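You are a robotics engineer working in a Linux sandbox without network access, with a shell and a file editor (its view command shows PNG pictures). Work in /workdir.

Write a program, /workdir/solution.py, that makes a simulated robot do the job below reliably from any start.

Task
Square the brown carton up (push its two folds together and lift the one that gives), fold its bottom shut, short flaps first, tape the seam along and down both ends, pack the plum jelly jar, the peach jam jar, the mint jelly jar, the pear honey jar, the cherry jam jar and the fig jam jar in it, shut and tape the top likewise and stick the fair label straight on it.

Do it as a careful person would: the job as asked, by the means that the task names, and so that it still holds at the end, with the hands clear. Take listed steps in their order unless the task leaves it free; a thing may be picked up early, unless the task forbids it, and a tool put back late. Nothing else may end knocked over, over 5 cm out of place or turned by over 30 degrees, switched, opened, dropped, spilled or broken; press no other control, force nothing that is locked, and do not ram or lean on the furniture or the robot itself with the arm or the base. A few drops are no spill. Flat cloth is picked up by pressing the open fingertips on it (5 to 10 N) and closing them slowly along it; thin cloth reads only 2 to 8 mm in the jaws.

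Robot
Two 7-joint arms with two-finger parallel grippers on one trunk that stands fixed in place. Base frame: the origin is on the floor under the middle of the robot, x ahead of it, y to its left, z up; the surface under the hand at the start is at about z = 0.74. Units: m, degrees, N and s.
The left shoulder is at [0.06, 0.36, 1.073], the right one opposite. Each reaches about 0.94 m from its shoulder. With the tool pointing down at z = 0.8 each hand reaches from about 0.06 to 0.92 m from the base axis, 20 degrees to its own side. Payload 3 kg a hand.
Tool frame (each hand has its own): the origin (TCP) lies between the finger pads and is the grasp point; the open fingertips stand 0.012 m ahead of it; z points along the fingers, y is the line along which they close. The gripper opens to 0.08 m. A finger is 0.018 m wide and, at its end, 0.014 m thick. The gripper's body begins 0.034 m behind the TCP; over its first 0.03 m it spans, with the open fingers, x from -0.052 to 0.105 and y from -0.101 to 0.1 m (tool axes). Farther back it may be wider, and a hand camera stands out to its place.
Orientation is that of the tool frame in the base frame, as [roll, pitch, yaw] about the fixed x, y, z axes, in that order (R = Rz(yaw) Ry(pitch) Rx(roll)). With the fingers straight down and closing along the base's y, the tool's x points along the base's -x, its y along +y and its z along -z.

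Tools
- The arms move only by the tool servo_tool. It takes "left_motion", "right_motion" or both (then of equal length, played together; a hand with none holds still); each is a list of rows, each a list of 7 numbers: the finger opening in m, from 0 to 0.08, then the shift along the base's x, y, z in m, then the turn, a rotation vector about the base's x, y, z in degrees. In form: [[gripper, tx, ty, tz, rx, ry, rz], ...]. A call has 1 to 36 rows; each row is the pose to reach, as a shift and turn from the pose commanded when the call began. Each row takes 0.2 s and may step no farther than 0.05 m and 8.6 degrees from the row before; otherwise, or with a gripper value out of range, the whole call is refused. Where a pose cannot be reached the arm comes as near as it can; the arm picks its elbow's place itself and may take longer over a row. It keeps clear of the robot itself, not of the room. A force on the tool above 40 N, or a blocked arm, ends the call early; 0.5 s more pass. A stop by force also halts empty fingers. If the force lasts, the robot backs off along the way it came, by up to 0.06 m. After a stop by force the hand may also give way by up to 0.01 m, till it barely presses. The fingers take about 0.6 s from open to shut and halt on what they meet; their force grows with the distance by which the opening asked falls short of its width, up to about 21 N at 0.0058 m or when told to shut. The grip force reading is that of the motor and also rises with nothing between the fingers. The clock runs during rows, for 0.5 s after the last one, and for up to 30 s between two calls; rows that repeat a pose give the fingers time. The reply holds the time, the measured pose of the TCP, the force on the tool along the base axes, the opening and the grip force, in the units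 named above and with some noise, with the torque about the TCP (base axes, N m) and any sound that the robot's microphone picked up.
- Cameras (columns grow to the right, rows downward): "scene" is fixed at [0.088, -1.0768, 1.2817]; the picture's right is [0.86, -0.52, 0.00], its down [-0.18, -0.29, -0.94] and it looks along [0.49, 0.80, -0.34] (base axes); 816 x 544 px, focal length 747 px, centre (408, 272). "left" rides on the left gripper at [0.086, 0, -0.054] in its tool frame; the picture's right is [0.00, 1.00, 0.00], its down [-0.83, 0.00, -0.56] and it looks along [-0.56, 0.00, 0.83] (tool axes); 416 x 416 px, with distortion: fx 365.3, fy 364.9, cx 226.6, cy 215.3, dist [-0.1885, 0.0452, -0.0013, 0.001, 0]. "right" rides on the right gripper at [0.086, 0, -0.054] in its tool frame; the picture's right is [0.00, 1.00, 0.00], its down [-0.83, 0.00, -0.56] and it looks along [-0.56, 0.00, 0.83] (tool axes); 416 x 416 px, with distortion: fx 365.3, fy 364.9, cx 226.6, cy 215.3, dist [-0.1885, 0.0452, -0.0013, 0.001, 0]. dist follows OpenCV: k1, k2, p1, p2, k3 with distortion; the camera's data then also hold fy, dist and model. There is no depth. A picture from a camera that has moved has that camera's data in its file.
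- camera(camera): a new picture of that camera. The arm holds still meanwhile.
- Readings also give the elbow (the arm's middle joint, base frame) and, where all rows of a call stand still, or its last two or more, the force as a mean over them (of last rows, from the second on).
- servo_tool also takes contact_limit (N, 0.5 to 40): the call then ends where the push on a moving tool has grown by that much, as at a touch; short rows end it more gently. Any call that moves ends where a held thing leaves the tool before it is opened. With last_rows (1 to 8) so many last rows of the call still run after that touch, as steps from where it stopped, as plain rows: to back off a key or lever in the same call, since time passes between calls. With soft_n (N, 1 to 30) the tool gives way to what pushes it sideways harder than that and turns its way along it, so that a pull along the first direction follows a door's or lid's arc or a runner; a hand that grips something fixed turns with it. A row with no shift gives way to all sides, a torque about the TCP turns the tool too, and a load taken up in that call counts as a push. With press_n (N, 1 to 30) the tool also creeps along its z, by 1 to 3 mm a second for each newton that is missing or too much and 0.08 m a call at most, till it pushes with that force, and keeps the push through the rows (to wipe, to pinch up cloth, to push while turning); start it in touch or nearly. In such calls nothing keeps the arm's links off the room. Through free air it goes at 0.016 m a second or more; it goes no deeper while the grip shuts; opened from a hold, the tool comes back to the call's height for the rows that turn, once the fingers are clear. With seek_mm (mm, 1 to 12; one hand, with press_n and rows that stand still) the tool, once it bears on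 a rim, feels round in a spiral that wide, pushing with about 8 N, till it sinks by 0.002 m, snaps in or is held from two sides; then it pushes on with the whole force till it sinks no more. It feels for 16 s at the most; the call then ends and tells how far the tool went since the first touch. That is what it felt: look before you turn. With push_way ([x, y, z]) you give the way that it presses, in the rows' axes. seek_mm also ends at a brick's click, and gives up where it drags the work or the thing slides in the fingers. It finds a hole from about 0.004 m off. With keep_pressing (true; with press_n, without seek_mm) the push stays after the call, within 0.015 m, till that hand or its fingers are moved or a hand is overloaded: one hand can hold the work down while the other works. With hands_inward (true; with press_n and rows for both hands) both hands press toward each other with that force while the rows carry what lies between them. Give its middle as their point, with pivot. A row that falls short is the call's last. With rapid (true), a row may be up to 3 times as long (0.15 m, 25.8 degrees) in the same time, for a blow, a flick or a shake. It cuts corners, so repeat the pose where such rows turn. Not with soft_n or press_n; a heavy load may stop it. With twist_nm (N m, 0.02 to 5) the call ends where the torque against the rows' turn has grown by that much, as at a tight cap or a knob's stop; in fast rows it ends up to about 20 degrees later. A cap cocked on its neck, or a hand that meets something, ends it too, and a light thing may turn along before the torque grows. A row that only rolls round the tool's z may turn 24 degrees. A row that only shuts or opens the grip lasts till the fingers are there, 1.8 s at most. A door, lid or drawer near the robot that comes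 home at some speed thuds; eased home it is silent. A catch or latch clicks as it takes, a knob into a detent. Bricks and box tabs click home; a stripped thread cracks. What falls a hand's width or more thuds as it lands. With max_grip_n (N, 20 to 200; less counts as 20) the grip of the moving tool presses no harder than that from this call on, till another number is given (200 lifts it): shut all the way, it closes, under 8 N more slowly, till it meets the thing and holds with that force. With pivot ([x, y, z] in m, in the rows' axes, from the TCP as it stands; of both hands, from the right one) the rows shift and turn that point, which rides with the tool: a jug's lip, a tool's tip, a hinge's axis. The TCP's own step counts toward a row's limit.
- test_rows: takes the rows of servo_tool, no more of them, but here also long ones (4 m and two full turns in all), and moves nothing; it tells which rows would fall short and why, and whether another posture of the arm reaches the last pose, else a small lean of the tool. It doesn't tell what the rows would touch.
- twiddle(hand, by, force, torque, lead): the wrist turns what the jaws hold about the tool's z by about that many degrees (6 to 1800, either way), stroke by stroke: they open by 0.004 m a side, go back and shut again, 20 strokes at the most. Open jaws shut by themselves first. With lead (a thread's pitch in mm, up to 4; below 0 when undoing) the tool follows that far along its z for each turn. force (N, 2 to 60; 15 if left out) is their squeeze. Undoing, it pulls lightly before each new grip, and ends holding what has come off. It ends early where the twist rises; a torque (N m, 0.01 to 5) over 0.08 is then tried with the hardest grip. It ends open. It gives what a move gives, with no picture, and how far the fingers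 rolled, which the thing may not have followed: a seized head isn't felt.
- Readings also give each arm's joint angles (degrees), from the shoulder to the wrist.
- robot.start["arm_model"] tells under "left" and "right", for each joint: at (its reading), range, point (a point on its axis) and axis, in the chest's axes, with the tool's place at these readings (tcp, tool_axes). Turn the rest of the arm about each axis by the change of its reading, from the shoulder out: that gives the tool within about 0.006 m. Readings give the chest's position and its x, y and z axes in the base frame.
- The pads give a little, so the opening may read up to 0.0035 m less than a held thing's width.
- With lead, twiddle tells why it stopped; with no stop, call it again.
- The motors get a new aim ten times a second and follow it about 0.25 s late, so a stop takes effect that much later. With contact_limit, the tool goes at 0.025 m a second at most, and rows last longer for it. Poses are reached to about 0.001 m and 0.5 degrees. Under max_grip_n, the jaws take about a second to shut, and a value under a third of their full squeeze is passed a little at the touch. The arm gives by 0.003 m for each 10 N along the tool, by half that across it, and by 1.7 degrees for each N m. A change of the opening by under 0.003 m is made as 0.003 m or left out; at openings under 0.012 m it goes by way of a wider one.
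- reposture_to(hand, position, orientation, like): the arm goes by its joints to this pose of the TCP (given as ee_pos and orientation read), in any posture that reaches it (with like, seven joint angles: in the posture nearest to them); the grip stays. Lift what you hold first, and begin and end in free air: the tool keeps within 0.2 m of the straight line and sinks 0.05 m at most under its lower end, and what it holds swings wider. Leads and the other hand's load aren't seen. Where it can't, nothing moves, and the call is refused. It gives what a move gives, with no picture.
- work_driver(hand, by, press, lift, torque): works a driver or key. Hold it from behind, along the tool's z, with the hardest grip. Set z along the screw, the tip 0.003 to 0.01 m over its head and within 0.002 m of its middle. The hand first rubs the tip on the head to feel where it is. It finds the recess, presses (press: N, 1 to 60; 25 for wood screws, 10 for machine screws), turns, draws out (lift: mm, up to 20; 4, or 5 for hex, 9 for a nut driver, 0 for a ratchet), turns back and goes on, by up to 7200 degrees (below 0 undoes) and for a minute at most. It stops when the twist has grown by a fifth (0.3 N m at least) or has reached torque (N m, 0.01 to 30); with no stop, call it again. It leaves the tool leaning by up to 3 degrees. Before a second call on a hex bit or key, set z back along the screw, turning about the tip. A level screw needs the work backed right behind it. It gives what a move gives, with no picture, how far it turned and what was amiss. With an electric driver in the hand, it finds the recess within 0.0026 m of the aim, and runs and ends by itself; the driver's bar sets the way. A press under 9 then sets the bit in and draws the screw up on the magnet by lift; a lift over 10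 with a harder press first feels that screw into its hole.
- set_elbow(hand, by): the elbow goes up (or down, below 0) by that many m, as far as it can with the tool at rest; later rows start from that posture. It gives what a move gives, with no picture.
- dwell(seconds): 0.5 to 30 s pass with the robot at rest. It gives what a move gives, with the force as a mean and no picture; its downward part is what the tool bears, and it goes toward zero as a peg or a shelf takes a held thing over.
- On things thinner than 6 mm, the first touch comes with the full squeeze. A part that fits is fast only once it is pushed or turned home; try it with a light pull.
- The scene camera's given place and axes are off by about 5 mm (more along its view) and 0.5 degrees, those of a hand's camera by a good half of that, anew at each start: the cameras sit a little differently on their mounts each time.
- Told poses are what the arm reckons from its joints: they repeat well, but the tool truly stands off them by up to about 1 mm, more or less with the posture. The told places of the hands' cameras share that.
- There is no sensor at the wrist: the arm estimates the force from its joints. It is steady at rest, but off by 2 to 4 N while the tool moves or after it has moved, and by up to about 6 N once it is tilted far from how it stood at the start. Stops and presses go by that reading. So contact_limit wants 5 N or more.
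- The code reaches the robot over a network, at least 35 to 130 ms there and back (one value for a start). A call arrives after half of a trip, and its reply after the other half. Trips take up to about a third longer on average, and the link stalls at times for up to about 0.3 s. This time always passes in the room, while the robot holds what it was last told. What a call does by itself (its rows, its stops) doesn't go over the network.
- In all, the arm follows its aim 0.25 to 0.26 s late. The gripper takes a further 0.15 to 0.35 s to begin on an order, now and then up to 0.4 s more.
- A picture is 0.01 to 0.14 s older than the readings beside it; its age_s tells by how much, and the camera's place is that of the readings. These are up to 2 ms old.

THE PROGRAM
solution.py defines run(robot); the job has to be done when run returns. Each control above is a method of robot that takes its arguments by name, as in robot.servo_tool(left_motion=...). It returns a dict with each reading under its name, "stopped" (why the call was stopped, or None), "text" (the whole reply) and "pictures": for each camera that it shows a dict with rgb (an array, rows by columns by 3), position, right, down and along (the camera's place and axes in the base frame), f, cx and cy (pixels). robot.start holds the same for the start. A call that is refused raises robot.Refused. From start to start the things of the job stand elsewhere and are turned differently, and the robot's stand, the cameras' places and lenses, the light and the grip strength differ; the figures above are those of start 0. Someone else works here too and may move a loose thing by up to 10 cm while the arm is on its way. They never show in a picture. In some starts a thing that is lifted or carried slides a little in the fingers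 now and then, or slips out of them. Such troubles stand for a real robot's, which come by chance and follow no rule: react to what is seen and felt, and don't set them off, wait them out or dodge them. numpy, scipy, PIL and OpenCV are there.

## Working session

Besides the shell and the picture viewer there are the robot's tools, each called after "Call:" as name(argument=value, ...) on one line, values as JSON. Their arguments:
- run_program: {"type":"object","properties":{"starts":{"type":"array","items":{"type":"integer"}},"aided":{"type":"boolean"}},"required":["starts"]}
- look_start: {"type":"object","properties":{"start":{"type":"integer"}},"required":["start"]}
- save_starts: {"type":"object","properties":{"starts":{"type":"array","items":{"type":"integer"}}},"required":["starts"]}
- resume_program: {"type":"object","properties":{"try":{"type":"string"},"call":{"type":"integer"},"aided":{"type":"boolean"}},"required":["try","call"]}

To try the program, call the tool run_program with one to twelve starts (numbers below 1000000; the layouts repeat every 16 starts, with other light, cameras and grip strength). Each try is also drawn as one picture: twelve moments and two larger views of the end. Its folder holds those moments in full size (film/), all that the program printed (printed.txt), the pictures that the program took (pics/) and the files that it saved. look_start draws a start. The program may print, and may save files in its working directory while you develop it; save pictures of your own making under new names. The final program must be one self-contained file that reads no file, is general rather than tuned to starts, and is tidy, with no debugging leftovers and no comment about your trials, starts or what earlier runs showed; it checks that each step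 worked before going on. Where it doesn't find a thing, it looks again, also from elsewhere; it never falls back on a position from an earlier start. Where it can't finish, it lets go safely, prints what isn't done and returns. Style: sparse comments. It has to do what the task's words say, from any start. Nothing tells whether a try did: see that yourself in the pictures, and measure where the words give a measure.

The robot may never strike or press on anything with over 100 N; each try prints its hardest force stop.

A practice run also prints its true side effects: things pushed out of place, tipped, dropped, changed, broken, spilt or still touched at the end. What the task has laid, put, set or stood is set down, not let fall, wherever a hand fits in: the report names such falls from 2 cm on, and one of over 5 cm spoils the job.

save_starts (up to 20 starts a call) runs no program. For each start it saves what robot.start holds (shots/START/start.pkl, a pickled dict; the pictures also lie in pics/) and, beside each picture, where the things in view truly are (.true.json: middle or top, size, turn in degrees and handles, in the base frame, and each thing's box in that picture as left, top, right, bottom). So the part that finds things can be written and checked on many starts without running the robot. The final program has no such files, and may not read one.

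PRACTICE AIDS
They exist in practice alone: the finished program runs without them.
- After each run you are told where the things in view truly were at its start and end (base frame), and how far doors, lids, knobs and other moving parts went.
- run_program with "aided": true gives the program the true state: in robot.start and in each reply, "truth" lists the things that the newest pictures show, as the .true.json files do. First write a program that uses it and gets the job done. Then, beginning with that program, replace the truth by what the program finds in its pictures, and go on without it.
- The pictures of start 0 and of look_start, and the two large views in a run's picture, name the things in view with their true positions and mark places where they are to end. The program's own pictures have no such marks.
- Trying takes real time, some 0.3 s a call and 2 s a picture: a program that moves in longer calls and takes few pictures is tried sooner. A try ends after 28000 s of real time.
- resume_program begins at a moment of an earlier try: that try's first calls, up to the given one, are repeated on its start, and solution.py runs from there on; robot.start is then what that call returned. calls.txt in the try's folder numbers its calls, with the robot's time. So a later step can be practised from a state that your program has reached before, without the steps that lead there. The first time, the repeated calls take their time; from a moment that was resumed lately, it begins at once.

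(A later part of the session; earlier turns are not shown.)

```bash
cd /workdir && cat src/a_geo.py src/d_arms.py src/b_see.py
```

```text
"""Erects, packs, tapes and labels the carton."""
import math
from itertools import permutations, product

import cv2
import numpy as np
from scipy.optimize import least_squares
from scipy.spatial.transform import Rotation

X, Y, Z = np.eye(3)
HANDS = ("left", "right")
SIDE = {"left": 1, "right": -1}
TABLE = 0.74
BOARD = 0.0035
LONG, SHORT, HIGH, FLAP = 0.21, 0.145, 0.091, 0.074
HALF_L, HALF_N = LONG / 2 + BOARD, SHORT / 2 + BOARD
LID = TABLE + 0.065
LABEL_Z = TABLE + 0.075


class Failed(Exception):
    pass


def vec(*a):
    return np.array(a, float)


def unit(v):
    return np.asarray(v, float) / np.linalg.norm(v)


def sind(a):
    return math.sin(math.radians(a))


def cosd(a):
    return math.cos(math.radians(a))


def turn(axis, deg):
    return Rotation.from_rotvec(unit(axis) * math.radians(deg)).as_matrix()


def heading(deg):
    return vec(cosd(deg), sind(deg), 0)


def angle_between(A, B):
    return math.degrees(Rotation.from_matrix(A @ B.T).magnitude())


def apart(p, q):
    return math.hypot(p[0] - q[0], p[1] - q[1])


def tool(z, x):
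    """Tool axes with the fingers along z and the camera on the side of x."""
    z = unit(z)
    x = unit(x - z * (z @ x))
    return np.column_stack([x, np.cross(z, x), z])


DOWN = tool(-Z, -X)


# ---------------------------------------------------------------- moving
# A pose is (position, axes, opening); an item that is None or left out stays as it is.


def raised(pose, by):
    return (pose[0] + by * Z, *pose[1:])


def sweep(start, end, by=7.0):
    return np.linspace(start, end, math.ceil(abs(end - start) / by) + 1)[1:]


def lean(out, deg):
    """Fingers down, with the wrist leaning to the side where the camera is."""
    return tool(-Z * cosd(deg) - out * sind(deg), out)


def touch(point, R, normal, opening, side=None):
    """Pose whose fingertips, or only the one on the given side, lie against a face at the point."""
    y = 0.0 if side is None else np.sign(R[:, 1] @ side) * (opening / 2 + 0.007)
    wide = opening / 2 + 0.014 if side is None else 0.007
    stand_off = 0.009 * abs(R[:, 0] @ normal) + wide * abs(R[:, 1] @ normal)
    return point + stand_off * normal - R @ vec(0, y, 0.012), R, opening


def looking_at(point, yaw, distance):
    """Fingers down, with the camera looking at the point from the direction yaw."""
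    R = tool(-Z, heading(yaw))
    return point + R @ (distance * vec(0.562, 0, -0.827) - vec(0.086, 0, -0.054)), R


class Arms:
    def __init__(self, robot):
        self.robot, self.state, self.heard = robot, robot.start, ""
        self.aim = {h: self.pose(h) for h in HANDS}
        self.grip = {h: float(np.clip(self.opening(h), 0, 0.08)) for h in HANDS}
        self.gain = dict.fromkeys(HANDS)
        self.mount = {h: np.zeros(6) for h in HANDS}

    def pose(self, h):
        axes = Rotation.from_euler("xyz", self.state[h + "_orientation"], degrees=True).as_matrix()
        return np.array(self.state[h + "_ee_pos"], float), axes

    def force(self, h):
        return np.array(self.state[h + "_ft_force"], float)

    def opening(self, h):
        return self.state[h + "_opening"]

    def trace(self, ways, step, deg):
        """Small steps through the poses, in time with each other for both hands."""
        paths = {h: [(*self.aim[h], self.grip[h])] for h in ways}
        for k in range(max(map(len, ways.values()))):
            legs = {}
            for h, way in ways.items():
                start, asked = paths[h][-1], (*way[min(k, len(way) - 1)], None, None, None)
                legs[h] = start, [old if new is None else new for old, new in zip(start, asked)]
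            count = math.ceil(max(max(np.linalg.norm(b[0] - a[0]) / step, angle_between(b[1], a[1]) / deg, 1)
                                  for a, b in legs.values()))
            for h, (a, b) in legs.items():
                spin = Rotation.from_matrix(b[1] @ a[1].T).as_rotvec()
                paths[h] += [(a[0] + (b[0] - a[0]) * t, Rotation.from_rotvec(spin * t).as_matrix() @ a[1], b[2])
                             for t in np.linspace(0, 1, count + 1)[1:]]
        return {h: path[1:] for h, path in paths.items()}

    def rows(self, paths):
        return {h + "_motion": [[float(g), *map(float, p - self.aim[h][0]),
                                 *map(float, Rotation.from_matrix(R @ self.aim[h][1].T).as_rotvec(degrees=True))]
                                for p, R, g in path] for h, path in paths.items()}

    def move(self, ways, step=0.045, deg=8.0, **options):
        paths, self.heard = self.trace(ways, step, deg), ""
        for first in range(0, max(map(len, paths.values())), 36):
            part = {h: path[first:first + 36] for h, path in paths.items()}
            self.state = self.robot.servo_tool(**self.rows(part), **options)
            lines = self.state["text"].split("\n")
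            self.heard += "".join(line for line in lines if "heard" in line)
            trouble = self.state["stopped"] or next((line for line in lines if "out of reach" in line), None)
            for h, path in part.items():
                self.aim[h], self.grip[h] = self.pose(h) if trouble else path[-1][:2], path[-1][2]
            if trouble:
                raise Failed(trouble)

    def lower(self, h, pose, limit):
        """Goes slowly to the pose, or until the load is set down; returns how far above the pose it ends."""
        try:
            self.go(h, pose, step=0.004, contact_limit=limit)
        except Failed as stop:
            if "as much as was asked" not in str(stop):
                raise
        return self.aim[h][0][2] - pose[0][2]

    def go(self, h, *way, **options):
        self.move({h: way}, **options)

    def both(self, way, **options):
        self.move({h: way(h) for h in HANDS}, **options)

    def shut(self, h):
        self.go(h, (None, None, 0.0))
        return self.opening(h)

    def wait(self, seconds):
        self.state = self.robot.dwell(seconds=seconds)

    def reposture(self, h, pose, like):
        angles = Rotation.from_matrix(pose[1]).as_euler("xyz", degrees=True)
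        self.state = self.robot.reposture_to(hand=h, position=pose[0].tolist(), orientation=angles.tolist(),
                                             like=[float(q) for q in like])
        self.aim[h] = self.pose(h)
        if np.linalg.norm(self.aim[h][0] - pose[0]) > 0.02:
            raise Failed("the arm didn't reach its new posture")

    def look(self, h):
        view = View(self.robot.camera(camera=h)["pictures"][h], self.gain[h], self.mount[h])
        self.gain[h] = view.gain
        return view


# ---------------------------------------------------------------- seeing

TABLE_COLOUR = vec(0.84, 1.0, 0.80)


class View:
    """A picture, in colours relative to the table's, and its camera."""

    def __init__(self, picture, gain=None, mount=np.zeros(6)):
        rgb = np.asarray(picture["rgb"], np.float32)
        if gain is None:
            green = (rgb[..., 1] > 1.08 * rgb[..., 0]) & (rgb[..., 1] > rgb[..., 2])
            gain = TABLE_COLOUR / np.median(rgb[green] if green.any() else rgb[0], 0)
        self.gain, self.rgb = gain, rgb * np.float32(gain)
        self.focal = vec(picture["f"], picture.get("fy", picture["f"]))
        self.centre = vec(picture["cx"], picture["cy"])
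        self.dist = picture.get("dist", np.zeros(5))
        axes = np.array([picture["right"], picture["down"], picture["along"]], float)
        self.told = np.array(picture["position"], float), Rotation.from_matrix(axes).as_matrix()
        small = self.rgb[::4, ::4]
        self.card = is_card(small).astype(int) - is_table(small)
        self.remount(mount)

    def remount(self, mount):
        self.eye = self.told[0] + mount[:3] @ self.told[1]
        self.axes = Rotation.from_rotvec(mount[3:]).as_matrix() @ self.told[1]

    def project(self, points):
        q = (points - self.eye) @ self.axes.T
        xy = q[..., :2] / np.maximum(q[..., 2:], 0.01)
        x, y = xy[..., :1], xy[..., 1:]
        r2 = np.minimum(x * x + y * y, 1.5)
        k1, k2, p1, p2, k3 = self.dist
        skew = np.concatenate([2 * p1 * x * y + p2 * (r2 + 2 * x * x), p1 * (r2 + 2 * y * y) + 2 * p2 * x * y], -1)
        return (xy * (1 + r2 * (k1 + r2 * (k2 + r2 * k3))) + skew) * self.focal + self.centre

    def shows(self, uv, margin=0):
        return ((uv >= margin) & (uv <= vec(*self.rgb.shape[1::-1]) - 1 - margin)).all(-1)

    def sample(self, uv):
        return cv2.remap(self.rgb, uv.astype(np.float32), None, cv2.INTER_LINEAR)

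    def along(self, start, end):
        return self.sample(self.project(np.linspace(start, end, 40)[None]))[0]

    def plan(self, corner, size, step):
        """The level plane through corner, from above: rows run along x, columns along y."""
        x, y = np.meshgrid(np.arange(0, size[0], step), np.arange(0, size[1], step), indexing="ij")
        return self.sample(self.project(corner + np.stack([x, y, 0 * x], -1)))


def disc(radius):
    k = np.arange(-math.ceil(radius), math.ceil(radius) + 1)
    return (np.hypot(*np.meshgrid(k, k)) <= radius).astype(np.uint8)


def warmth(rgb):
    """Above zero on card, tape and the gun, below zero on the table."""
    return rgb[..., 0] - 1.03 * rgb[..., 1]


def is_table(rgb):
    r, g, b = np.moveaxis(rgb, -1, 0)
    return (r < 0.94 * g) & (r > 0.7 * g) & (b < 0.95 * g) & (g > 0.25)


def is_red(rgb):
    return (rgb[..., 0] > 0.6) & (rgb[..., 0] > 2.2 * rgb[..., 1]) & (rgb[..., 2] > 0.65 * rgb[..., 1])


def is_card(rgb):
    r, g, b = np.moveaxis(rgb, -1, 0)
    return (r > 1.12 * g) & (r < 1.5 * g) & (b < 0.82 * g) & (b > 0.45 * g)


def is_tape(rgb):
    r, g, b = np.moveaxis(rgb, -1, 0)
    return (b < 0.47 * r) & (r > 1.25 * g)


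def whiteness(rgb):
    return rgb[..., 2] - 1.1


def paperness(rgb):
    """Above zero on paper in any light, below zero on card, tape and the table."""
    r, g, b = np.moveaxis(rgb, -1, 0)
    return np.minimum(b - 0.7 * r, 2 * (r - 0.92 * g))


def gingham(rgb):
    r, g, b = np.moveaxis(rgb, -1, 0)
    return (r > 0.8) & (r > 0.95 * g) & (np.abs(g - 1.06 * b) < 0.11 * r)


def lid_centre(view, guess):
    step, half = 0.0004, 0.04
    corner = guess - vec(half, half, 0)
    mask = gingham(view.plan(corner, (2 * half, 2 * half), step)).astype(np.float32)
    inner, outer = disc(0.023 / step), disc(0.026 / step)
    pad = (len(outer) - len(inner)) // 2
    score = cv2.matchTemplate(mask, (2.0 * np.pad(inner, pad) - outer).astype(np.float32), cv2.TM_CCORR)
    if score.max() < 0.6 * inner.sum():
        return None
    at = np.argwhere(score >= 0.99 * score.max()).mean(0) + len(outer) // 2
    centre = corner + step * vec(*at, 0)
    rim = centre + 0.027 * np.array([X, -X, Y, -Y])
    return centre if view.shows(view.project(rim)).all() else None


def find_lids(view):
    """Middles of the chequered lids of all upright jars in the view."""
    step, corner = 0.002, vec(0.5, -0.84, LID)
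    blurred = cv2.GaussianBlur(view.plan(corner, (0.56, 1.48), step), (0, 0), 2)
    pink = gingham(blurred) & (blurred[..., 0] > 1.22 * blurred[..., 1]) & (blurred[..., 1] > 0.6)
    cores = cv2.erode(pink.astype(np.uint8), disc(7), borderValue=0)
    middles = cv2.connectedComponentsWithStats(cores)[3][1:]
    lids = [lid_centre(view, corner + step * vec(row, column, 0)) for column, row in middles]
    return [lid for lid in lids if lid is not None]
```

```bash
cd /workdir && cat src/c_fit.py && cat dev/build.py dev/dbg.py && cat dev/hooks.py 2>/dev/null
```

```text
def block(corner, a, b, c):
    return corner + np.array(list(product((0, 1), repeat=3))) @ np.array([a, b, c])


def drum(foot, radius, height):
    ring = radius * np.array([heading(a) for a in range(0, 360, 12)])
    return foot + np.vstack([ring, ring + height * Z])


def outline(view, solids):
    """Points on the silhouette of convex solids, as weights of their corners, with pixel and outward normal."""
    corners = np.vstack(solids)
    pixels = view.project(corners).astype(np.float32)
    mask = np.zeros(view.rgb.shape[:2], np.uint8)
    rims, normals, first = [], [], 0
    for solid in solids:
        hull = first + cv2.convexHull(pixels[first:first + len(solid)], returnPoints=False).ravel()
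        first += len(solid)
        ring = []
        for i, j in zip(hull, np.roll(hull, -1)):
            count = max(1, round(np.linalg.norm(corners[i] - corners[j]) / 0.005))
            weights = np.zeros((count + 1, len(corners)))
            weights[:, j] = np.linspace(0, 1, count + 1)
            weights[:, i] += 1 - weights[:, j]
            uv = view.project(weights @ corners)
            ring.append(uv)
            along = np.diff(uv, axis=0)
            rims.append((weights[1:] + weights[:-1]) / 2)
            normals.append(along[:, ::-1] * (1, -1) / (np.linalg.norm(along, axis=1)[:, None] + 1e-9))
        cv2.fillPoly(mask, [np.round(np.clip(np.vstack(ring), -2000, 2000) * 16).astype(np.int32)], 1, shift=4)
    rims, normals = np.vstack(rims), np.vstack(normals)
    uv = view.project(rims @ corners)
    free = view.shows(uv, 6)
    for out in (2, 5):
        free &= cv2.remap(mask, (uv + out * normals).astype(np.float32)[None], None, cv2.INTER_NEAREST)[0] == 0
    return rims[free], uv[free], normals[free]


def nearest_edges(view, uv, normals, reach, feature):
    """Pixels along each normal to the nearest place where the feature drops below zero; NaN where it doesn't."""
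    offsets = np.arange(-reach - 4, reach + 4.1, 0.5)
    at = uv[:, None] + offsets[:, None] * normals[:, None]
    value = np.where(view.shows(at), feature(view.sample(at)), np.nan)
    drop = value[:, :-4] - value[:, 4:]
    peak = (drop[:, 6:-6] >= drop[:, 5:-7]) & (drop[:, 6:-6] > drop[:, 7:-5]) & (drop[:, 6:-6] > 0.04)
    peak &= (value[:, 3:-13] > 0.02) & (value[:, 13:-3] < -0.03)
    rows = np.arange(len(uv))
    best = np.where(peak, np.abs(offsets[8:-8]) - 12 * np.minimum(drop[:, 6:-6], 0.3), np.inf).argmin(1)
    a, b, c = (drop[rows, best + k] for k in (5, 6, 7))
    return np.where(peak[rows, best], offsets[8:-8][best] + 0.25 * (a - c) / (a - 2 * b + c - 1e-9), np.nan)


def fit_outline(views, shape, guess, spread, feature=warmth):
    """Moves the numbers of a shape until its silhouette lies on the edges in the views.

    Returns them with the share of the silhouette that found an edge, and their uncertainty."""
    guess, spread = np.array(guess, float), np.array(spread, float)
    now = guess.copy()
    for reach in (28, 20, 14, 9, 6, 4, 3, 3):
        solids = shape(now)
        nudged = [np.vstack(shape(now + 0.01 * step)) for step in np.diag(spread)]
        slopes, gaps = [np.zeros((0, len(now)))], [[]]
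        for view in views:
            rims, uv, normals = outline(view, solids)
            if len(uv):
                gaps.append(nearest_edges(view, uv, normals, reach, feature))
                slopes.append(np.array([((view.project(rims @ c) - uv) * normals).sum(1) / 0.01 for c in nudged]).T)
        gaps, slopes = np.concatenate(gaps), np.vstack(slopes)
        found = np.isfinite(gaps)
        gap, slope, move = gaps[found], slopes[found], np.zeros(len(now))
        for scale in (reach, reach / 2, reach / 4, reach / 4):
            weight = 0.3 / (1 + ((gap - slope @ move) / scale) ** 2) ** 2
            normal = slope.T * weight @ slope + np.eye(len(now))
            move = np.linalg.solve(normal, slope.T * weight @ gap + (guess - now) / spread)
        now += move * spread
    share = (np.abs(gap - slope @ move) < 1.5).sum() / max(len(gaps), 30)
    return now, share, np.sqrt(np.diag(np.linalg.inv(normal))) * spread


def tube(centre, l, n, h, corner, upper, lower):
    """Walls and flaps of the carton; flap angles in the order +l, -l, +n, -n, with 0 in line with the wall."""
    e = l * cosd(corner) + n * sind(corner)
    across = l * sind(corner) - n * cosd(corner)
    solids = []
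    for k, (middle, out, along, half) in enumerate((
            (l * LONG / 2, across, e * SHORT, HIGH / 2 - 0.004), (-l * LONG / 2, -across, e * SHORT, HIGH / 2 - 0.004),
            (e * SHORT / 2, n, l * LONG, HIGH / 2), (-e * SHORT / 2, -n, l * LONG, HIGH / 2))):
        solids.append(block(centre + middle - along / 2 - h * half, along, out * BOARD, 2 * half * h))
        width = along - 0.007 * unit(along)
        for way, angle in ((h, upper[k]), (-h, lower[k])):
            face = out * cosd(angle) + way * sind(angle)
            hinge = centre + middle + out * BOARD / 2 + way * half
            reach = FLAP * (way * cosd(angle) - out * sind(angle))
            solids.append(block(hinge - width / 2 - face * BOARD / 2, width, face * BOARD, reach))
    return solids


def lying_shape(p):
    """p: middle of the wall on the table, yaw of the way from the left fold to the right one, corner angle."""
    l = heading(p[2])
    centre = vec(p[0], p[1], TABLE + BOARD) + SHORT / 2 * (l * cosd(p[3]) + Z * sind(p[3]))
    return tube(centre, l, Z, np.cross(l, Z), p[3], np.zeros(4), np.zeros(4))


def standing_shape(p, upright=False):
    """p: middle, yaw along the seam, corner angle, angles of the four upper flaps."""
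    centre = vec(p[0], p[1], rim_height(upright) - HIGH / 2)
    flaps = np.where(p[4:] > 80, 90, p[4:])
    return tube(centre, heading(p[2]), heading(p[2] + 90), Z, p[3], flaps, np.full(4, 90 * upright))


def rim_height(upright):
    return TABLE + HIGH + (BOARD / 2 if upright else FLAP)


def gun_shape(p):
    """p: the place on the handle 85 mm from its end, yaw towards the head."""
    o, x, y = vec(p[0], p[1], TABLE), heading(p[2]), heading(p[2] + 90)
    return [block(o - 0.084 * x - 0.011 * y + 0.017 * Z, 0.131 * x, 0.022 * y, 0.024 * Z),
            drum(o + 0.107 * x + 0.027 * y + 0.004 * Z, 0.054, 0.048)]


def label_shape(p, z=LABEL_Z):
    u, v = heading(p[2]), heading(p[2] + 90)
    return [block(vec(p[0], p[1], z) - 0.05 * u - 0.038 * v, 0.1 * u, 0.076 * v, 0.0002 * Z)]


def held_label_shape(p, hand):
    """p: its end's place along and across the fingers, its turn between them, its droop."""
    R = hand[1] @ turn(Y, p[2])
    bend = hand[0] + hand[1] @ vec(p[1], 0, p[0]) + R @ vec(-0.038, 0, 0.025)
    return [block(bend, 0.076 * R[:, 0], R @ way, 0.0002 * R[:, 1]) for way in (-0.025 * Z, 0.075 * turn(X, p[3]) @ Z)]


def feeder_shape(p):
    u, v = heading(p[2]), heading(p[2] + 90)
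    return [block(vec(p[0], p[1], TABLE) - 0.05 * u - 0.06 * v, 0.142 * u, 0.12 * v, 0.075 * Z)]


def room(point, solids):
    """Level distance from the point to the nearest solid."""
    hulls = [cv2.convexHull(solid[:, :2].astype(np.float32)) for solid in solids]
    return min([-cv2.pointPolygonTest(hull, (point[0], point[1]), True) for hull in hulls], default=1.0)


def patches(views, z, test, close=0, trim=0):
    """Connected patches on the level z above the table top that pass the colour test in any view, as points."""
    step, corner = 0.002, vec(0.53, -0.8, z)
    mask = np.any([test(view.plan(corner, (0.55, 1.4), step)) for view in views], 0).astype(np.uint8)
    mask = cv2.morphologyEx(mask, cv2.MORPH_CLOSE, disc(close / step))
    mask = cv2.morphologyEx(mask, cv2.MORPH_OPEN, disc(trim / step))
    count, names = cv2.connectedComponents(mask)
    return [corner[:2] + step * np.argwhere(names == name) for name in range(1, count)]


def bounds(points):
    """Middle, long side, short side and yaw of the long side of the smallest rectangle round the points."""
    middle, (a, b), yaw = cv2.minAreaRect(points.astype(np.float32))
    return vec(*middle), max(a, b), min(a, b), yaw if a > b else yaw + 90


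def nearest_turn(yaw, to, period):
    return to + (yaw - to + period / 2) % period - period / 2


def best_fit(views, shape, guesses, spread, least, feature=warmth):
    """The first guess is the expected one; another has to fit clearly better."""
    fits = [fit_outline(views, shape, guess, spread, feature) for guess in guesses]
    numbers, share, _ = max(fits, key=lambda fit: fit[1] + 0.06 * (fit is fits[0]), default=(None, 0, None))
    return numbers if share >= least else None


def find_gun(view):
    hubs = [p.mean(0) for p in patches([view], TABLE + 0.055, is_red, 0.004, 0.024)]
    bars = [bounds(p) for p in patches([view], TABLE + 0.04, is_red, 0.004, 0.007)]
    guesses = []
    for hub, (middle, long, short, _) in product(hubs, bars):
        if long > 0.08 and short < 0.05 and 0.09 < apart(hub, middle) < 0.16:
            yaw = math.degrees(math.atan2(*(hub - middle)[::-1])) - 12
            guesses.append([*(hub - 0.11 * heading(yaw + 14)[:2]), yaw])
    return best_fit([view], gun_shape, guesses, (0.02, 0.02, 8), 0.4)


def find_label(view, z=LABEL_Z):
    guesses = []
    for patch in patches([view], z, lambda rgb: whiteness(rgb) > 0, 0.012, 0.012):
        middle, long, short, yaw = bounds(patch)
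        if abs(long - 0.1) < 0.02 and abs(short - 0.076) < 0.015:
            ends = vec(*middle, z) + np.outer((0.038, -0.038), heading(yaw))
            bars = view.sample(view.project(ends[:, None] + np.outer(np.linspace(-0.03, 0.03, 20), heading(yaw + 90))))
            guesses.append([*middle, nearest_turn(yaw + 180 * warmth(bars).mean(1).argmax(), 0, 360)])
    return best_fit([view], lambda p: label_shape(p, z), guesses, (0.01, 0.01, 5), 0.6, whiteness)


def find_flat_carton(views):
    guesses = []
    for patch in patches(views, TABLE + 0.008, is_card, 0.01, 0.03):
        middle, long, short, yaw = bounds(patch)
        if long > 0.28 and short > 0.18:
            yaw = nearest_turn(yaw, -90, 180)
            guesses.append([*(middle - SHORT / 2 * heading(yaw)[:2]), yaw, 2])
    return best_fit(views, lying_shape, guesses, (0.02, 0.02, 8, 0.3), 0.5)


def jam_colour(view, lid):
    """Mean of the most colourful places on the side of the jar that faces the camera."""
    facing = math.degrees(math.atan2(*(view.eye - lid)[1::-1]))
    side = np.array([[lid + 0.026 * heading(facing + a) - down * Z for a in range(-50, 51, 10)]
                     for down in np.linspace(0.022, 0.058, 10)])
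    rgb = view.sample(view.project(side)).reshape(-1, 3)
    tint = rgb / rgb.sum(1, keepdims=True).clip(0.01)
    return tint[np.argsort(np.ptp(tint, axis=1))[-35:]].mean(0)


def overlap(views, solids):
    """How much more card than table the solids cover in the views."""
    total = 0
    for view in views:
        mask = np.zeros(view.card.shape, np.uint8)
        for solid in solids:
            cv2.fillConvexPoly(mask, cv2.convexHull(np.clip(view.project(solid) / 4, -999, 999).astype(np.int32)), 1)
        total += view.card[mask > 0].sum()
    return total


def find_carton(views, shape, guesses, spread):
    found = best_fit(views, shape, guesses, spread, 0.55)
    if found is None:
        shifts = np.arange(-0.12, 0.13, 0.03)
        places = [guess + np.r_[dx, dy, yaw, np.zeros(len(guess) - 3)]
                  for guess, dx, dy, yaw in product(guesses[:3], shifts, shifts, range(-45, 46, 15))]
        places.sort(key=lambda p: -overlap(views, shape(p)))
        found = best_fit(views, shape, places[:5], spread, 0.45)
    return found


def camera_mount(sightings, lids):
    """Offset of a hand camera that brings its sightings (view, lid number, pixel) of the same lids together."""
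    spread = vec(0.003, 0.003, 0.003, 0.006, 0.006, 0.006)

    def misfit(p):
        places = np.array(lids) + np.pad(p[6:].reshape(-1, 2), ((0, 0), (0, 1))) * 0.01
        for view, _, _ in sightings:
            view.remount(p[:6] * spread)
        return np.concatenate([(view.project(places[k]) - uv) / 0.6 for view, k, uv in sightings] + [p[:6]])

    fit = least_squares(misfit, np.zeros(6 + 2 * len(lids)), loss="soft_l1", f_scale=2)
    return fit.x[:6] * spread, np.abs(fit.fun[:-6]).max() * 0.6
"""build.py final | build.py FIRST LAST [TRIES] [run folder to resume from]"""
import sys, glob, base64, pickle, os
src=''.join(open(f).read() for f in sorted(glob.glob('/workdir/src/[a-z]_*.py')))
if sys.argv[1]!='final':
    first,last=int(sys.argv[1]),int(sys.argv[2]); tries=int(sys.argv[3]) if len(sys.argv)>3 else 2; res=''
    if len(sys.argv)>4:
        raw=open(f'/workdir/runs/{sys.argv[4]}/state{first:02d}.pkl','rb').read(); res=base64.b64encode(raw).decode(); print('resume',sys.argv[4],'call',pickle.loads(raw)['calls'])
    src+=open('/workdir/dev/dbg.py').read()+f'FIRST, LAST, TRIES, RESUME = {first}, {last}, {tries}, {res!r}\n'
    if os.path.exists('/workdir/dev/hooks.py'): src+=open('/workdir/dev/hooks.py').read()
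open('/workdir/solution.py','w').write(src); compile(src,'solution.py','exec'); print('built',len(src.split('\n')),'lines')


# ================================================================ development wrapper
import sys as _sys, pickle as _pickle, base64 as _b64, time as _time, json as _json
from PIL import Image as _Image
np.set_printoptions(precision=4, suppress=True, linewidth=250)
_D = dict(calls=0, truth={}, job=None, figs=0, t0=_time.time())
def log(*a):
    with open("log.txt", "a") as f: print(*a, file=f)
class _Proxy:
    def __init__(s, r): s._r = r; s.start = r.start; s.Refused = r.Refused
    def __getattr__(s, name):
        def call(**kw):
            _D['calls'] += 1
            try: rep = getattr(s._r, name)(**kw)
            except s._r.Refused as e: log('  #%d REFUSED' % _D['calls'], name, e); raise
            _D['fresh'] = {t["name"].replace("brown carton ", "").replace("brown ", ""): t for t in rep.get("truth", [])}
            _D['truth'].update(_D['fresh'])
            if name != 'camera':
                f = _sys._getframe(1); where = []
                while f and f.f_code.co_name != 'run':
                    if f.f_code.co_name not in ('move', 'go', 'both', '<lambda>', 'call'): where.append('%s:%d' % (f.f_code.co_name, f.f_lineno))
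                    f = f.f_back
                out = '#%d %.0fs %s' % (_D['calls'], rep.get('time', 0), '<'.join(where[:2]))
                for h in HANDS:
                    if h + '_ee_pos' in rep and (h + '_motion' in kw or kw.get('hand') == h or name == 'dwell'):
                        q = np.array(rep[h + '_joint angles']); m = np.minimum(q - [-164, -99, -164, 25, -164, -33, -209], [164, 99, 164, 174, 164, 179, 119] - q)
                        out += ' | %s %s F%s o%.4f m%d/%d' % (h[0], np.round(rep[h + '_ee_pos'], 3).tolist(), np.round(rep[h + '_ft_force']).astype(int).tolist(), rep[h + '_opening'], m.min(), m.argmin() + 1)
                        if m.min() < 12 or name == 'reposture_to': out += ' q' + str(q.round().astype(int).tolist())
                log(out.replace(', ', ','), _short(_D['fresh']))
                _watch(rep)
                for l in rep.get('text', '').split('\n'):
                    if l and not l.startswith(("stops so", "time", "left_", "right_", "chest", "left joints", "right joints")): log('    TEXT', l[:250])
            return rep
        return call
def _watch(rep):
    seen = _D.setdefault('seen', {}); inhand = _D.setdefault('inhand', {})
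    for n, t in _D['fresh'].items():
        if not (n.endswith('jar') or n in ('red tape gun', 'label feeder')): continue
        c = np.array(t['centre']); holder = None
        for h in HANDS:
            if 0.015 < rep[h + '_opening'] < 0.056 and rep[h + '_finger_force'] > 8 and np.linalg.norm(c - rep[h + '_ee_pos']) < (0.07 if 'gun' in n else 0.04): holder = h
        if holder:
            R = Rotation.from_euler('xyz', rep[holder + '_orientation'], degrees=True).as_matrix(); rel = R.T @ (c - rep[holder + '_ee_pos'])
            if n in inhand and np.linalg.norm(rel - inhand[n]) > 0.003: log('    SLID', n, ((rel - inhand[n]) * 1000).round(1)); inhand[n] = rel
            inhand.setdefault(n, rel); seen[n] = c
        else:
            inhand.pop(n, None)
            if n in seen and np.linalg.norm(c - seen[n]) > 0.006: log('    MOVED', n, seen[n], '->', c, t['yaw'], t['tilt']); seen[n] = c
            seen.setdefault(n, c)
def _short(T):
    c = T.get('carton'); s = ' C%s %s/%s' % (c['centre'], c['yaw'], c['tilt']) if c else ''
    return (s + ' ' + ' '.join(''.join(w[0] for w in n.split()) + ':%.0f' % t['now'] for n, t in sorted(T.items()) if 'now' in t)).replace(', ', ',')
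def _overlay(v, solids, feature):
    im = cv2.resize(np.clip(v.rgb * 140, 0, 255).astype(np.uint8), None, fx=1.5, fy=1.5, interpolation=cv2.INTER_CUBIC)
    r, uv, n = outline(v, solids)
    if len(uv):
        for p, g in zip(uv, nearest_edges(v, uv, n, 3, feature)):
            cv2.circle(im, tuple(np.round((p + 0.5) * 1.5 - 0.5).astype(int).tolist()), 1, (255, 0, 255) if not np.isfinite(g) else (0, 255, 255) if abs(g) < 0.8 else (255, 255, 0) if g > 0 else (0, 0, 255), -1)
    return im
def best_fit(views, shape, guesses, spread, least, feature=warmth):
    fits = [fit_outline(views, shape, guess, spread, feature) for guess in guesses]
    numbers, share, sd = max(fits, key=lambda fit: fit[1] + 0.06 * (fit is fits[0]), default=(None, 0, None))
    if numbers is not None:
        T = _D['truth']; err = ''
        if feature is paperness: err = 'held %s' % numbers
        elif len(numbers) == 4 and 'carton' in T: err = 'err %s' % ((numbers[:2] - T['carton']['centre'][:2]) * 1000).round(1) + ' dyaw %.1f' % (numbers[2] - T['carton']['yaw'])
        elif len(numbers) == 8 and 'carton' in T:
            wall = numbers[:2] - 0.0743 * heading(numbers[2] + numbers[3])[:2]
            err = 'err %s' % ((wall - T['carton']['centre'][:2]) * 1000).round(1) + ' dyaw %.1f' % nearest_turn(numbers[2] - T['carton']['yaw'], 0, 180)
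        elif feature is whiteness and 'fair label' in T: err = 'err %s' % ((numbers[:2] - T['fair label']['centre'][:2]) * 1000).round(1) + ' dyaw %.1f' % (numbers[2] - 90 - T['fair label']['yaw'])
        elif feature is warmth and 'red tape gun' in T:
            g = T['red tape gun']; err = 'err %s' % ((numbers[:2] + (turn(Z, numbers[2]) @ vec(0.068, 0.015, 0))[:2] - g['centre'][:2]) * 1000).round(1) + ' dyaw %.1f' % (numbers[2] - g['yaw'])
        log('  FIT@%d' % _D['calls'], numbers[:2], numbers[2:].round(1), 'share', [round(float(f[1]), 2) for f in fits], 'sd', (sd[:2] * 1000).round(1), sd[2:].round(1), err, _short(T) if len(numbers) > 3 else '')
        _Image.fromarray(np.hstack([_overlay(v, shape(numbers), feature) for v in views])).save('fit%03d.jpg' % _D['calls'], quality=88)
    return numbers if share >= least else None
_mount0 = camera_mount
def camera_mount(sightings, lids):
    r = _mount0(sightings, lids); log('  MOUNT', len(sightings), (r[0][:3] * 1000).round(1), np.degrees(r[0][3:]).round(2), round(r[1], 2)); return r
_KEEP = ('aim', 'grip', 'gain', 'mount', 'held', 'lying', 'standing', 'gun', 'gun_home', 'label', 'spots', 'peeled')
def run(robot):
    robot = _Proxy(robot); job = _D['job'] = Job(robot)
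    if RESUME:
        st = _pickle.loads(_b64.b64decode(RESUME)); _D['calls'] = st.pop('calls')
        for k, v in st.items(): setattr(job, k, v)
    for number, (name, step, tries) in list(enumerate(STEPS + (('end', None, 0),)))[FIRST:LAST + 2]:
        if number > FIRST:
            job.wait(0.5)
            _pickle.dump(dict({k: getattr(job, k) for k in _KEEP if hasattr(job, k)}, calls=_D['calls']), open('state%02d.pkl' % number, 'wb'))
        log('=== STEP %d %s, after call %d, real %.0f s' % (number, name, _D['calls'], _time.time() - _D['t0']))
        if number > LAST or step is None: break
        for attempt in range(min(tries, TRIES)):
            try:
                step(job); break
            except (Failed, robot.Refused) as trouble:
                log('!!! TROUBLE in %s: %s' % (name, trouble)); print('trouble %d: %s' % (number, str(trouble)[:100]))
                if attempt == min(tries, TRIES) - 1: return
                job.let_go()
        if number in HOOKS: HOOKS[number](job)
HOOKS = {}
```

```bash
cd /workdir && sed -n 280,296p src/f_job.py && cat dev/brief.py dev/seg.py && ls runs | tail -30
```

```text
        lying = find_carton(views, lying_shape, [self.lying], LYING_SPREAD)
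        standing = find_carton(views, standing_shape, [np.r_[WORK_PLACE, 90, 0, 0, 0, 0]], STANDING_SPREAD)
        if standing is None or (lying is not None and overlap(views, lying_shape(lying)) > overlap(views, standing_shape(standing))):
            return False
        self.standing = standing
        return True

    def stand_up(self):
        """Stands the tube on its top flaps, so that the bottom can be shut from above."""
        if self.standing is not None and self.has_stood_up():
            return
        hold, goal = self.see_sleeve(90).upper_flap(), Box(WORK_PLACE, False).pinch()
        self.move({"left": [(vec(0.48, 0.18, 1.02), turn(Y, -30) @ DOWN, 0.06)], "right": [(ASIDE["right"], DOWN)]})
        self.reposture("left", (hold[0] - 0.1 * hold[1][:, 2], hold[1]), FLAP_POSTURE)
        self.go("left", hold, step=0.03)
        self.carry_by_flap([raised(hold[:2], 0.125), raised(goal, 0.06)], goal)
        self.reposture("left", looking_at(goal[0] - 0.08 * Z, 125, 0.48), NEUTRAL["left"])
"""brief.py RUN... : troubles, sounds and the last lines of dev logs"""
import sys,re,glob
for pat in sys.argv[1:]:
  for d in sorted(glob.glob('/workdir/runs/'+pat+'*')):
    L=open(d+'/log.txt').read().split('\n'); print('##',d.split('/')[-1],[l for l in L if l.startswith('===')][-1][4:])
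    for i,l in enumerate(L):
        if l.startswith('!!!') or 'thud' in l or 'REFUSED' in l or 'leant' in l or 'SLID' in l or 'MOVED' in l:
            j=max(k for k in range(i) if L[k].startswith('#')); print('  ',re.sub(r' [a-z]{2,3}:-?\d+','',L[j])[:170]); print('     ',l[:200])
"""seg.py RUN FROM TO [keys] : calls FROM..TO of a dev log, shortened"""
import sys,re
L=open('/workdir/runs/'+sys.argv[1]+'/log.txt').read().split('\n'); a,b=int(sys.argv[2]),int(sys.argv[3]); keep=sys.argv[4].split(',') if len(sys.argv)>4 else []
n=0
for l in L:
    m=re.match(r'#(\d+)',l) or re.match(r'  FIT@(\d+)',l)
    if m: n=int(m.group(1))
    if a<=n<=b:
        l=re.sub(r' ([a-z]{2,3}):-?\d+',lambda m:m.group(0) if m.group(1) in keep else '',l)
        if 'C' not in keep: l=re.sub(r' C\[.*?\] \S+','',l)
        print(re.sub(r'<\w+:\d+','',l).replace('0.','.')[:190])
056_start1
057_start0
057_start1
057_start2
058_start0
059_start0
060_start0
061_start1
061_start3
061_start5
061_start7
062_start21
063_start16
063_start17
063_start18
063_start19
063_start20
063_start22
063_start24
063_start25
064_start32
064_start33
064_start34
064_start35
064_start36
064_start37
064_start38
064_start39
064_start40
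064_start41
```

```bash
cd /workdir && python dev/brief.py 064_start40 064_start38 064_start41 064_start32 | cut -c1-200
```

```text
## 064_start40 STEP 6 taping the bottom, after call 211, real 618 s
   #25 33s park_jars:881 | l [0.742,0.148,0.898] F[1,1,0] o0.0000 m58/2  C[0.712,-0.067,0.742] -79.0/0
      !!! TROUBLE in making room round the carton: stopped in row 3 (left hand): the held thing left the tool; the commanded pose is now the measured one
   #191 323s fold_long:1046 | l [0.68,-0.069,0.941] F[1,3,2] o0.0595 m54/2 | r [0.669,-0.128,0.941] F[-2,-3,0] o0.0598 m62/4  C[0.659,-0.171,0.859] -10.0/90
      !!! TROUBLE in folding the long bottom flaps: stopped in row 13 (left hand): the force on the tool changed by as much as was asked (hand on the other arm); the commanded pose now lies on the row
   #228 382s take_gun:1133<lay_tape:1172 | r [0.71,-0.529,0.905] F[-2,0,0] o0.0000 m58/6  C[0.655,-0.179,0.859] -10.0/90
      !!! TROUBLE in taping the bottom: stopped in row 6 (right hand): the held thing left the tool; the commanded pose is now the measured one
   #235 392s reposture:545<attempt:750 | l [0.58,0.32,1.1] F[1,-2,0] o0.0516 m53/4 q[-12,-6,16,121,2,65,3]  C[0.651,-0.178,0.859] -10.0/90
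          MOVED red tape gun [ 0.749 -0.523  0.769] -> [ 0.735 -0.552  0.769] -3.0 0
   #253 414s take_gun:1127<lay_tape:1172 | r [0.699,-0.542,0.801] F[0,0,2] o0.0396 m46/6  C[0.652,-0.178,0.859] -10.0/90
      !!! TROUBLE in taping the bottom: stopped in row 4 (right hand): the force on the tool passed its limit at 53 N (the readings are from after the stop); the commanded pose is now the measured one
   #278 447s take_gun:1127<lay_tape:1172 | r [0.7,-0.537,0.801] F[0,1,2] o0.0396 m47/6  C[0.649,-0.178,0.859] -9.0/90
      !!! TROUBLE in taping the bottom: stopped in row 4 (right hand): the force on the tool passed its limit at 43 N (the readings are from after the stop); the commanded pose is now the measured one
   #300 477s take_gun:1126<lay_tape:1172 | r [0.702,-0.537,0.8] F[0,-2,12] o0.0398 m47/6  C[0.644,-0.176,0.859] -10.0/90
          MOVED red tape gun [ 0.735 -0.552  0.769] -> [ 0.742 -0.556  0.769] -2.0 1
   #301 478s take_gun:1127<lay_tape:1172 | r [0.704,-0.536,0.8] F[-2,2,8] o0.0396 m47/6  C[0.644,-0.177,0.859] -10.0/90
      !!! TROUBLE in taping the bottom: stopped in row 4 (right hand): the force on the tool passed its limit at 45 N (the readings are from after the stop); the commanded pose is now the measured one
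   #324 510s take_gun:1127<lay_tape:1172 | r [0.706,-0.539,0.8] F[-2,0,2] o0.0396 m48/6  C[0.64,-0.174,0.859] -10.0/90
      !!! TROUBLE in taping the bottom: stopped in row 4 (right hand): the force on the tool passed its limit at 41 N (the readings are from after the stop); the commanded pose is now the measured one
## 064_start38 STEP 13 end, after call 525, real 1989 s
   #200 337s lay_tape:1178<tape:1163 | r [0.755,-0.108,1.076] F[6,2,-10] o0.0241 m65/2  C[0.659,-0.17,0.859] -10.0/90
          SLID red tape gun [ 1.   3.1 -1. ]
   #201 341s lay_tape:1179<tape:1163 | r [0.789,-0.114,1.102] F[2,2,-4] o0.0220 m54/7  C[0.66,-0.17,0.859] -10.0/90
          SLID red tape gun [-2.8 -3.6  1.3]
   #217 382s put_down:775<lay_tape:1203 | r [0.784,-0.527,1.0] F[0,-1,-1] o0.0000 m65/4  C[0.668,-0.169,0.859] -7.0/90
          MOVED red tape gun [ 0.533 -0.411  1.118] -> [ 0.837 -0.549  0.77 ] -17.0 1
   #217 382s put_down:775<lay_tape:1203 | r [0.784,-0.527,1.0] F[0,-1,-1] o0.0000 m65/4  C[0.668,-0.169,0.859] -7.0/90
          TEXT heard: thud
   #217 382s put_down:775<lay_tape:1203 | r [0.784,-0.527,1.0] F[0,-1,-1] o0.0000 m65/4  C[0.668,-0.169,0.859] -7.0/90
      !!! TROUBLE in taping the bottom: stopped in row 15 (right hand): the held thing left the tool; the commanded pose is now the measured one
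   #399 720s put_down:775<pack:913 | r [0.736,-0.078,0.885] F[-2,0,-2] o0.0514 m48/2  C[0.669,-0.171,0.787] 172.0/90
          SLID cherry jam jar [ 0.4 -0.1  5.1]
   #472 872s press_until:1139<lay_tape:1199 | r [0.476,-0.065,0.952] F[1,3,-8] o0.0227 m24/4  C[0.669,-0.172,0.787] 172.0/90
          SLID red tape gun [-1.  -3.1 -0.2]
## 064_start41 STEP 13 end, after call 474, real 1697 s
   #213 367s put_down:775<lay_tape:1203 | r [0.732,-0.491,0.984] F[0,-1,0] o0.0000 m63/2  C[0.663,-0.169,0.859] -7.0/90
          MOVED red tape gun [ 0.532 -0.411  1.121] -> [ 0.816 -0.546  0.77 ] -16.0 2
   #213 367s put_down:775<lay_tape:1203 | r [0.732,-0.491,0.984] F[0,-1,0] o0.0000 m63/2  C[0.663,-0.169,0.859] -7.0/90
          TEXT heard: thud
   #213 367s put_down:775<lay_tape:1203 | r [0.732,-0.491,0.984] F[0,-1,0] o0.0000 m63/2  C[0.663,-0.169,0.859] -7.0/90
      !!! TROUBLE in taping the bottom: stopped in row 15 (right hand): the held thing left the tool; the commanded pose is now the measured one
## 064_start32 STEP 13 end, after call 513, real 1754 s
   #20 23s take_jar:854<park_jars:880 | l [0.768,0.169,0.865] F[0,0,-2] o0.0739 m52/2  C[0.719,0.002,0.742] -93.0/0
          MOVED peach jam jar [0.769 0.168 0.772] -> [0.813 0.196 0.773] -33.0 0
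   #20 23s take_jar:854<park_jars:880 | l [0.768,0.169,0.865] F[0,0,-2] o0.0739 m52/2  C[0.719,0.002,0.742] -93.0/0
      !!! TROUBLE in making room round the carton: a jar isn't where it was
   #22 24s wait:541<let_go:760 | l [0.768,0.169,0.865] F[0,0,-2] o0.0739 m52/2 | r [0.6,-0.35,1.16] F[0,1,0] o0.0800 m64/4  C[0.719,0.002,0.742] -93.0/0
          MOVED peach jam jar [0.813 0.196 0.773] -> [0.827 0.205 0.772] -31.0 0
   #161 246s lower:524<set_down:779 | l [0.697,-0.025,0.991] F[-1,-1,-1] o0.0027 m49/4  C[0.669,-0.174,0.869] -8.0/90
      !!! TROUBLE in standing it bottom up: something is in the way
```

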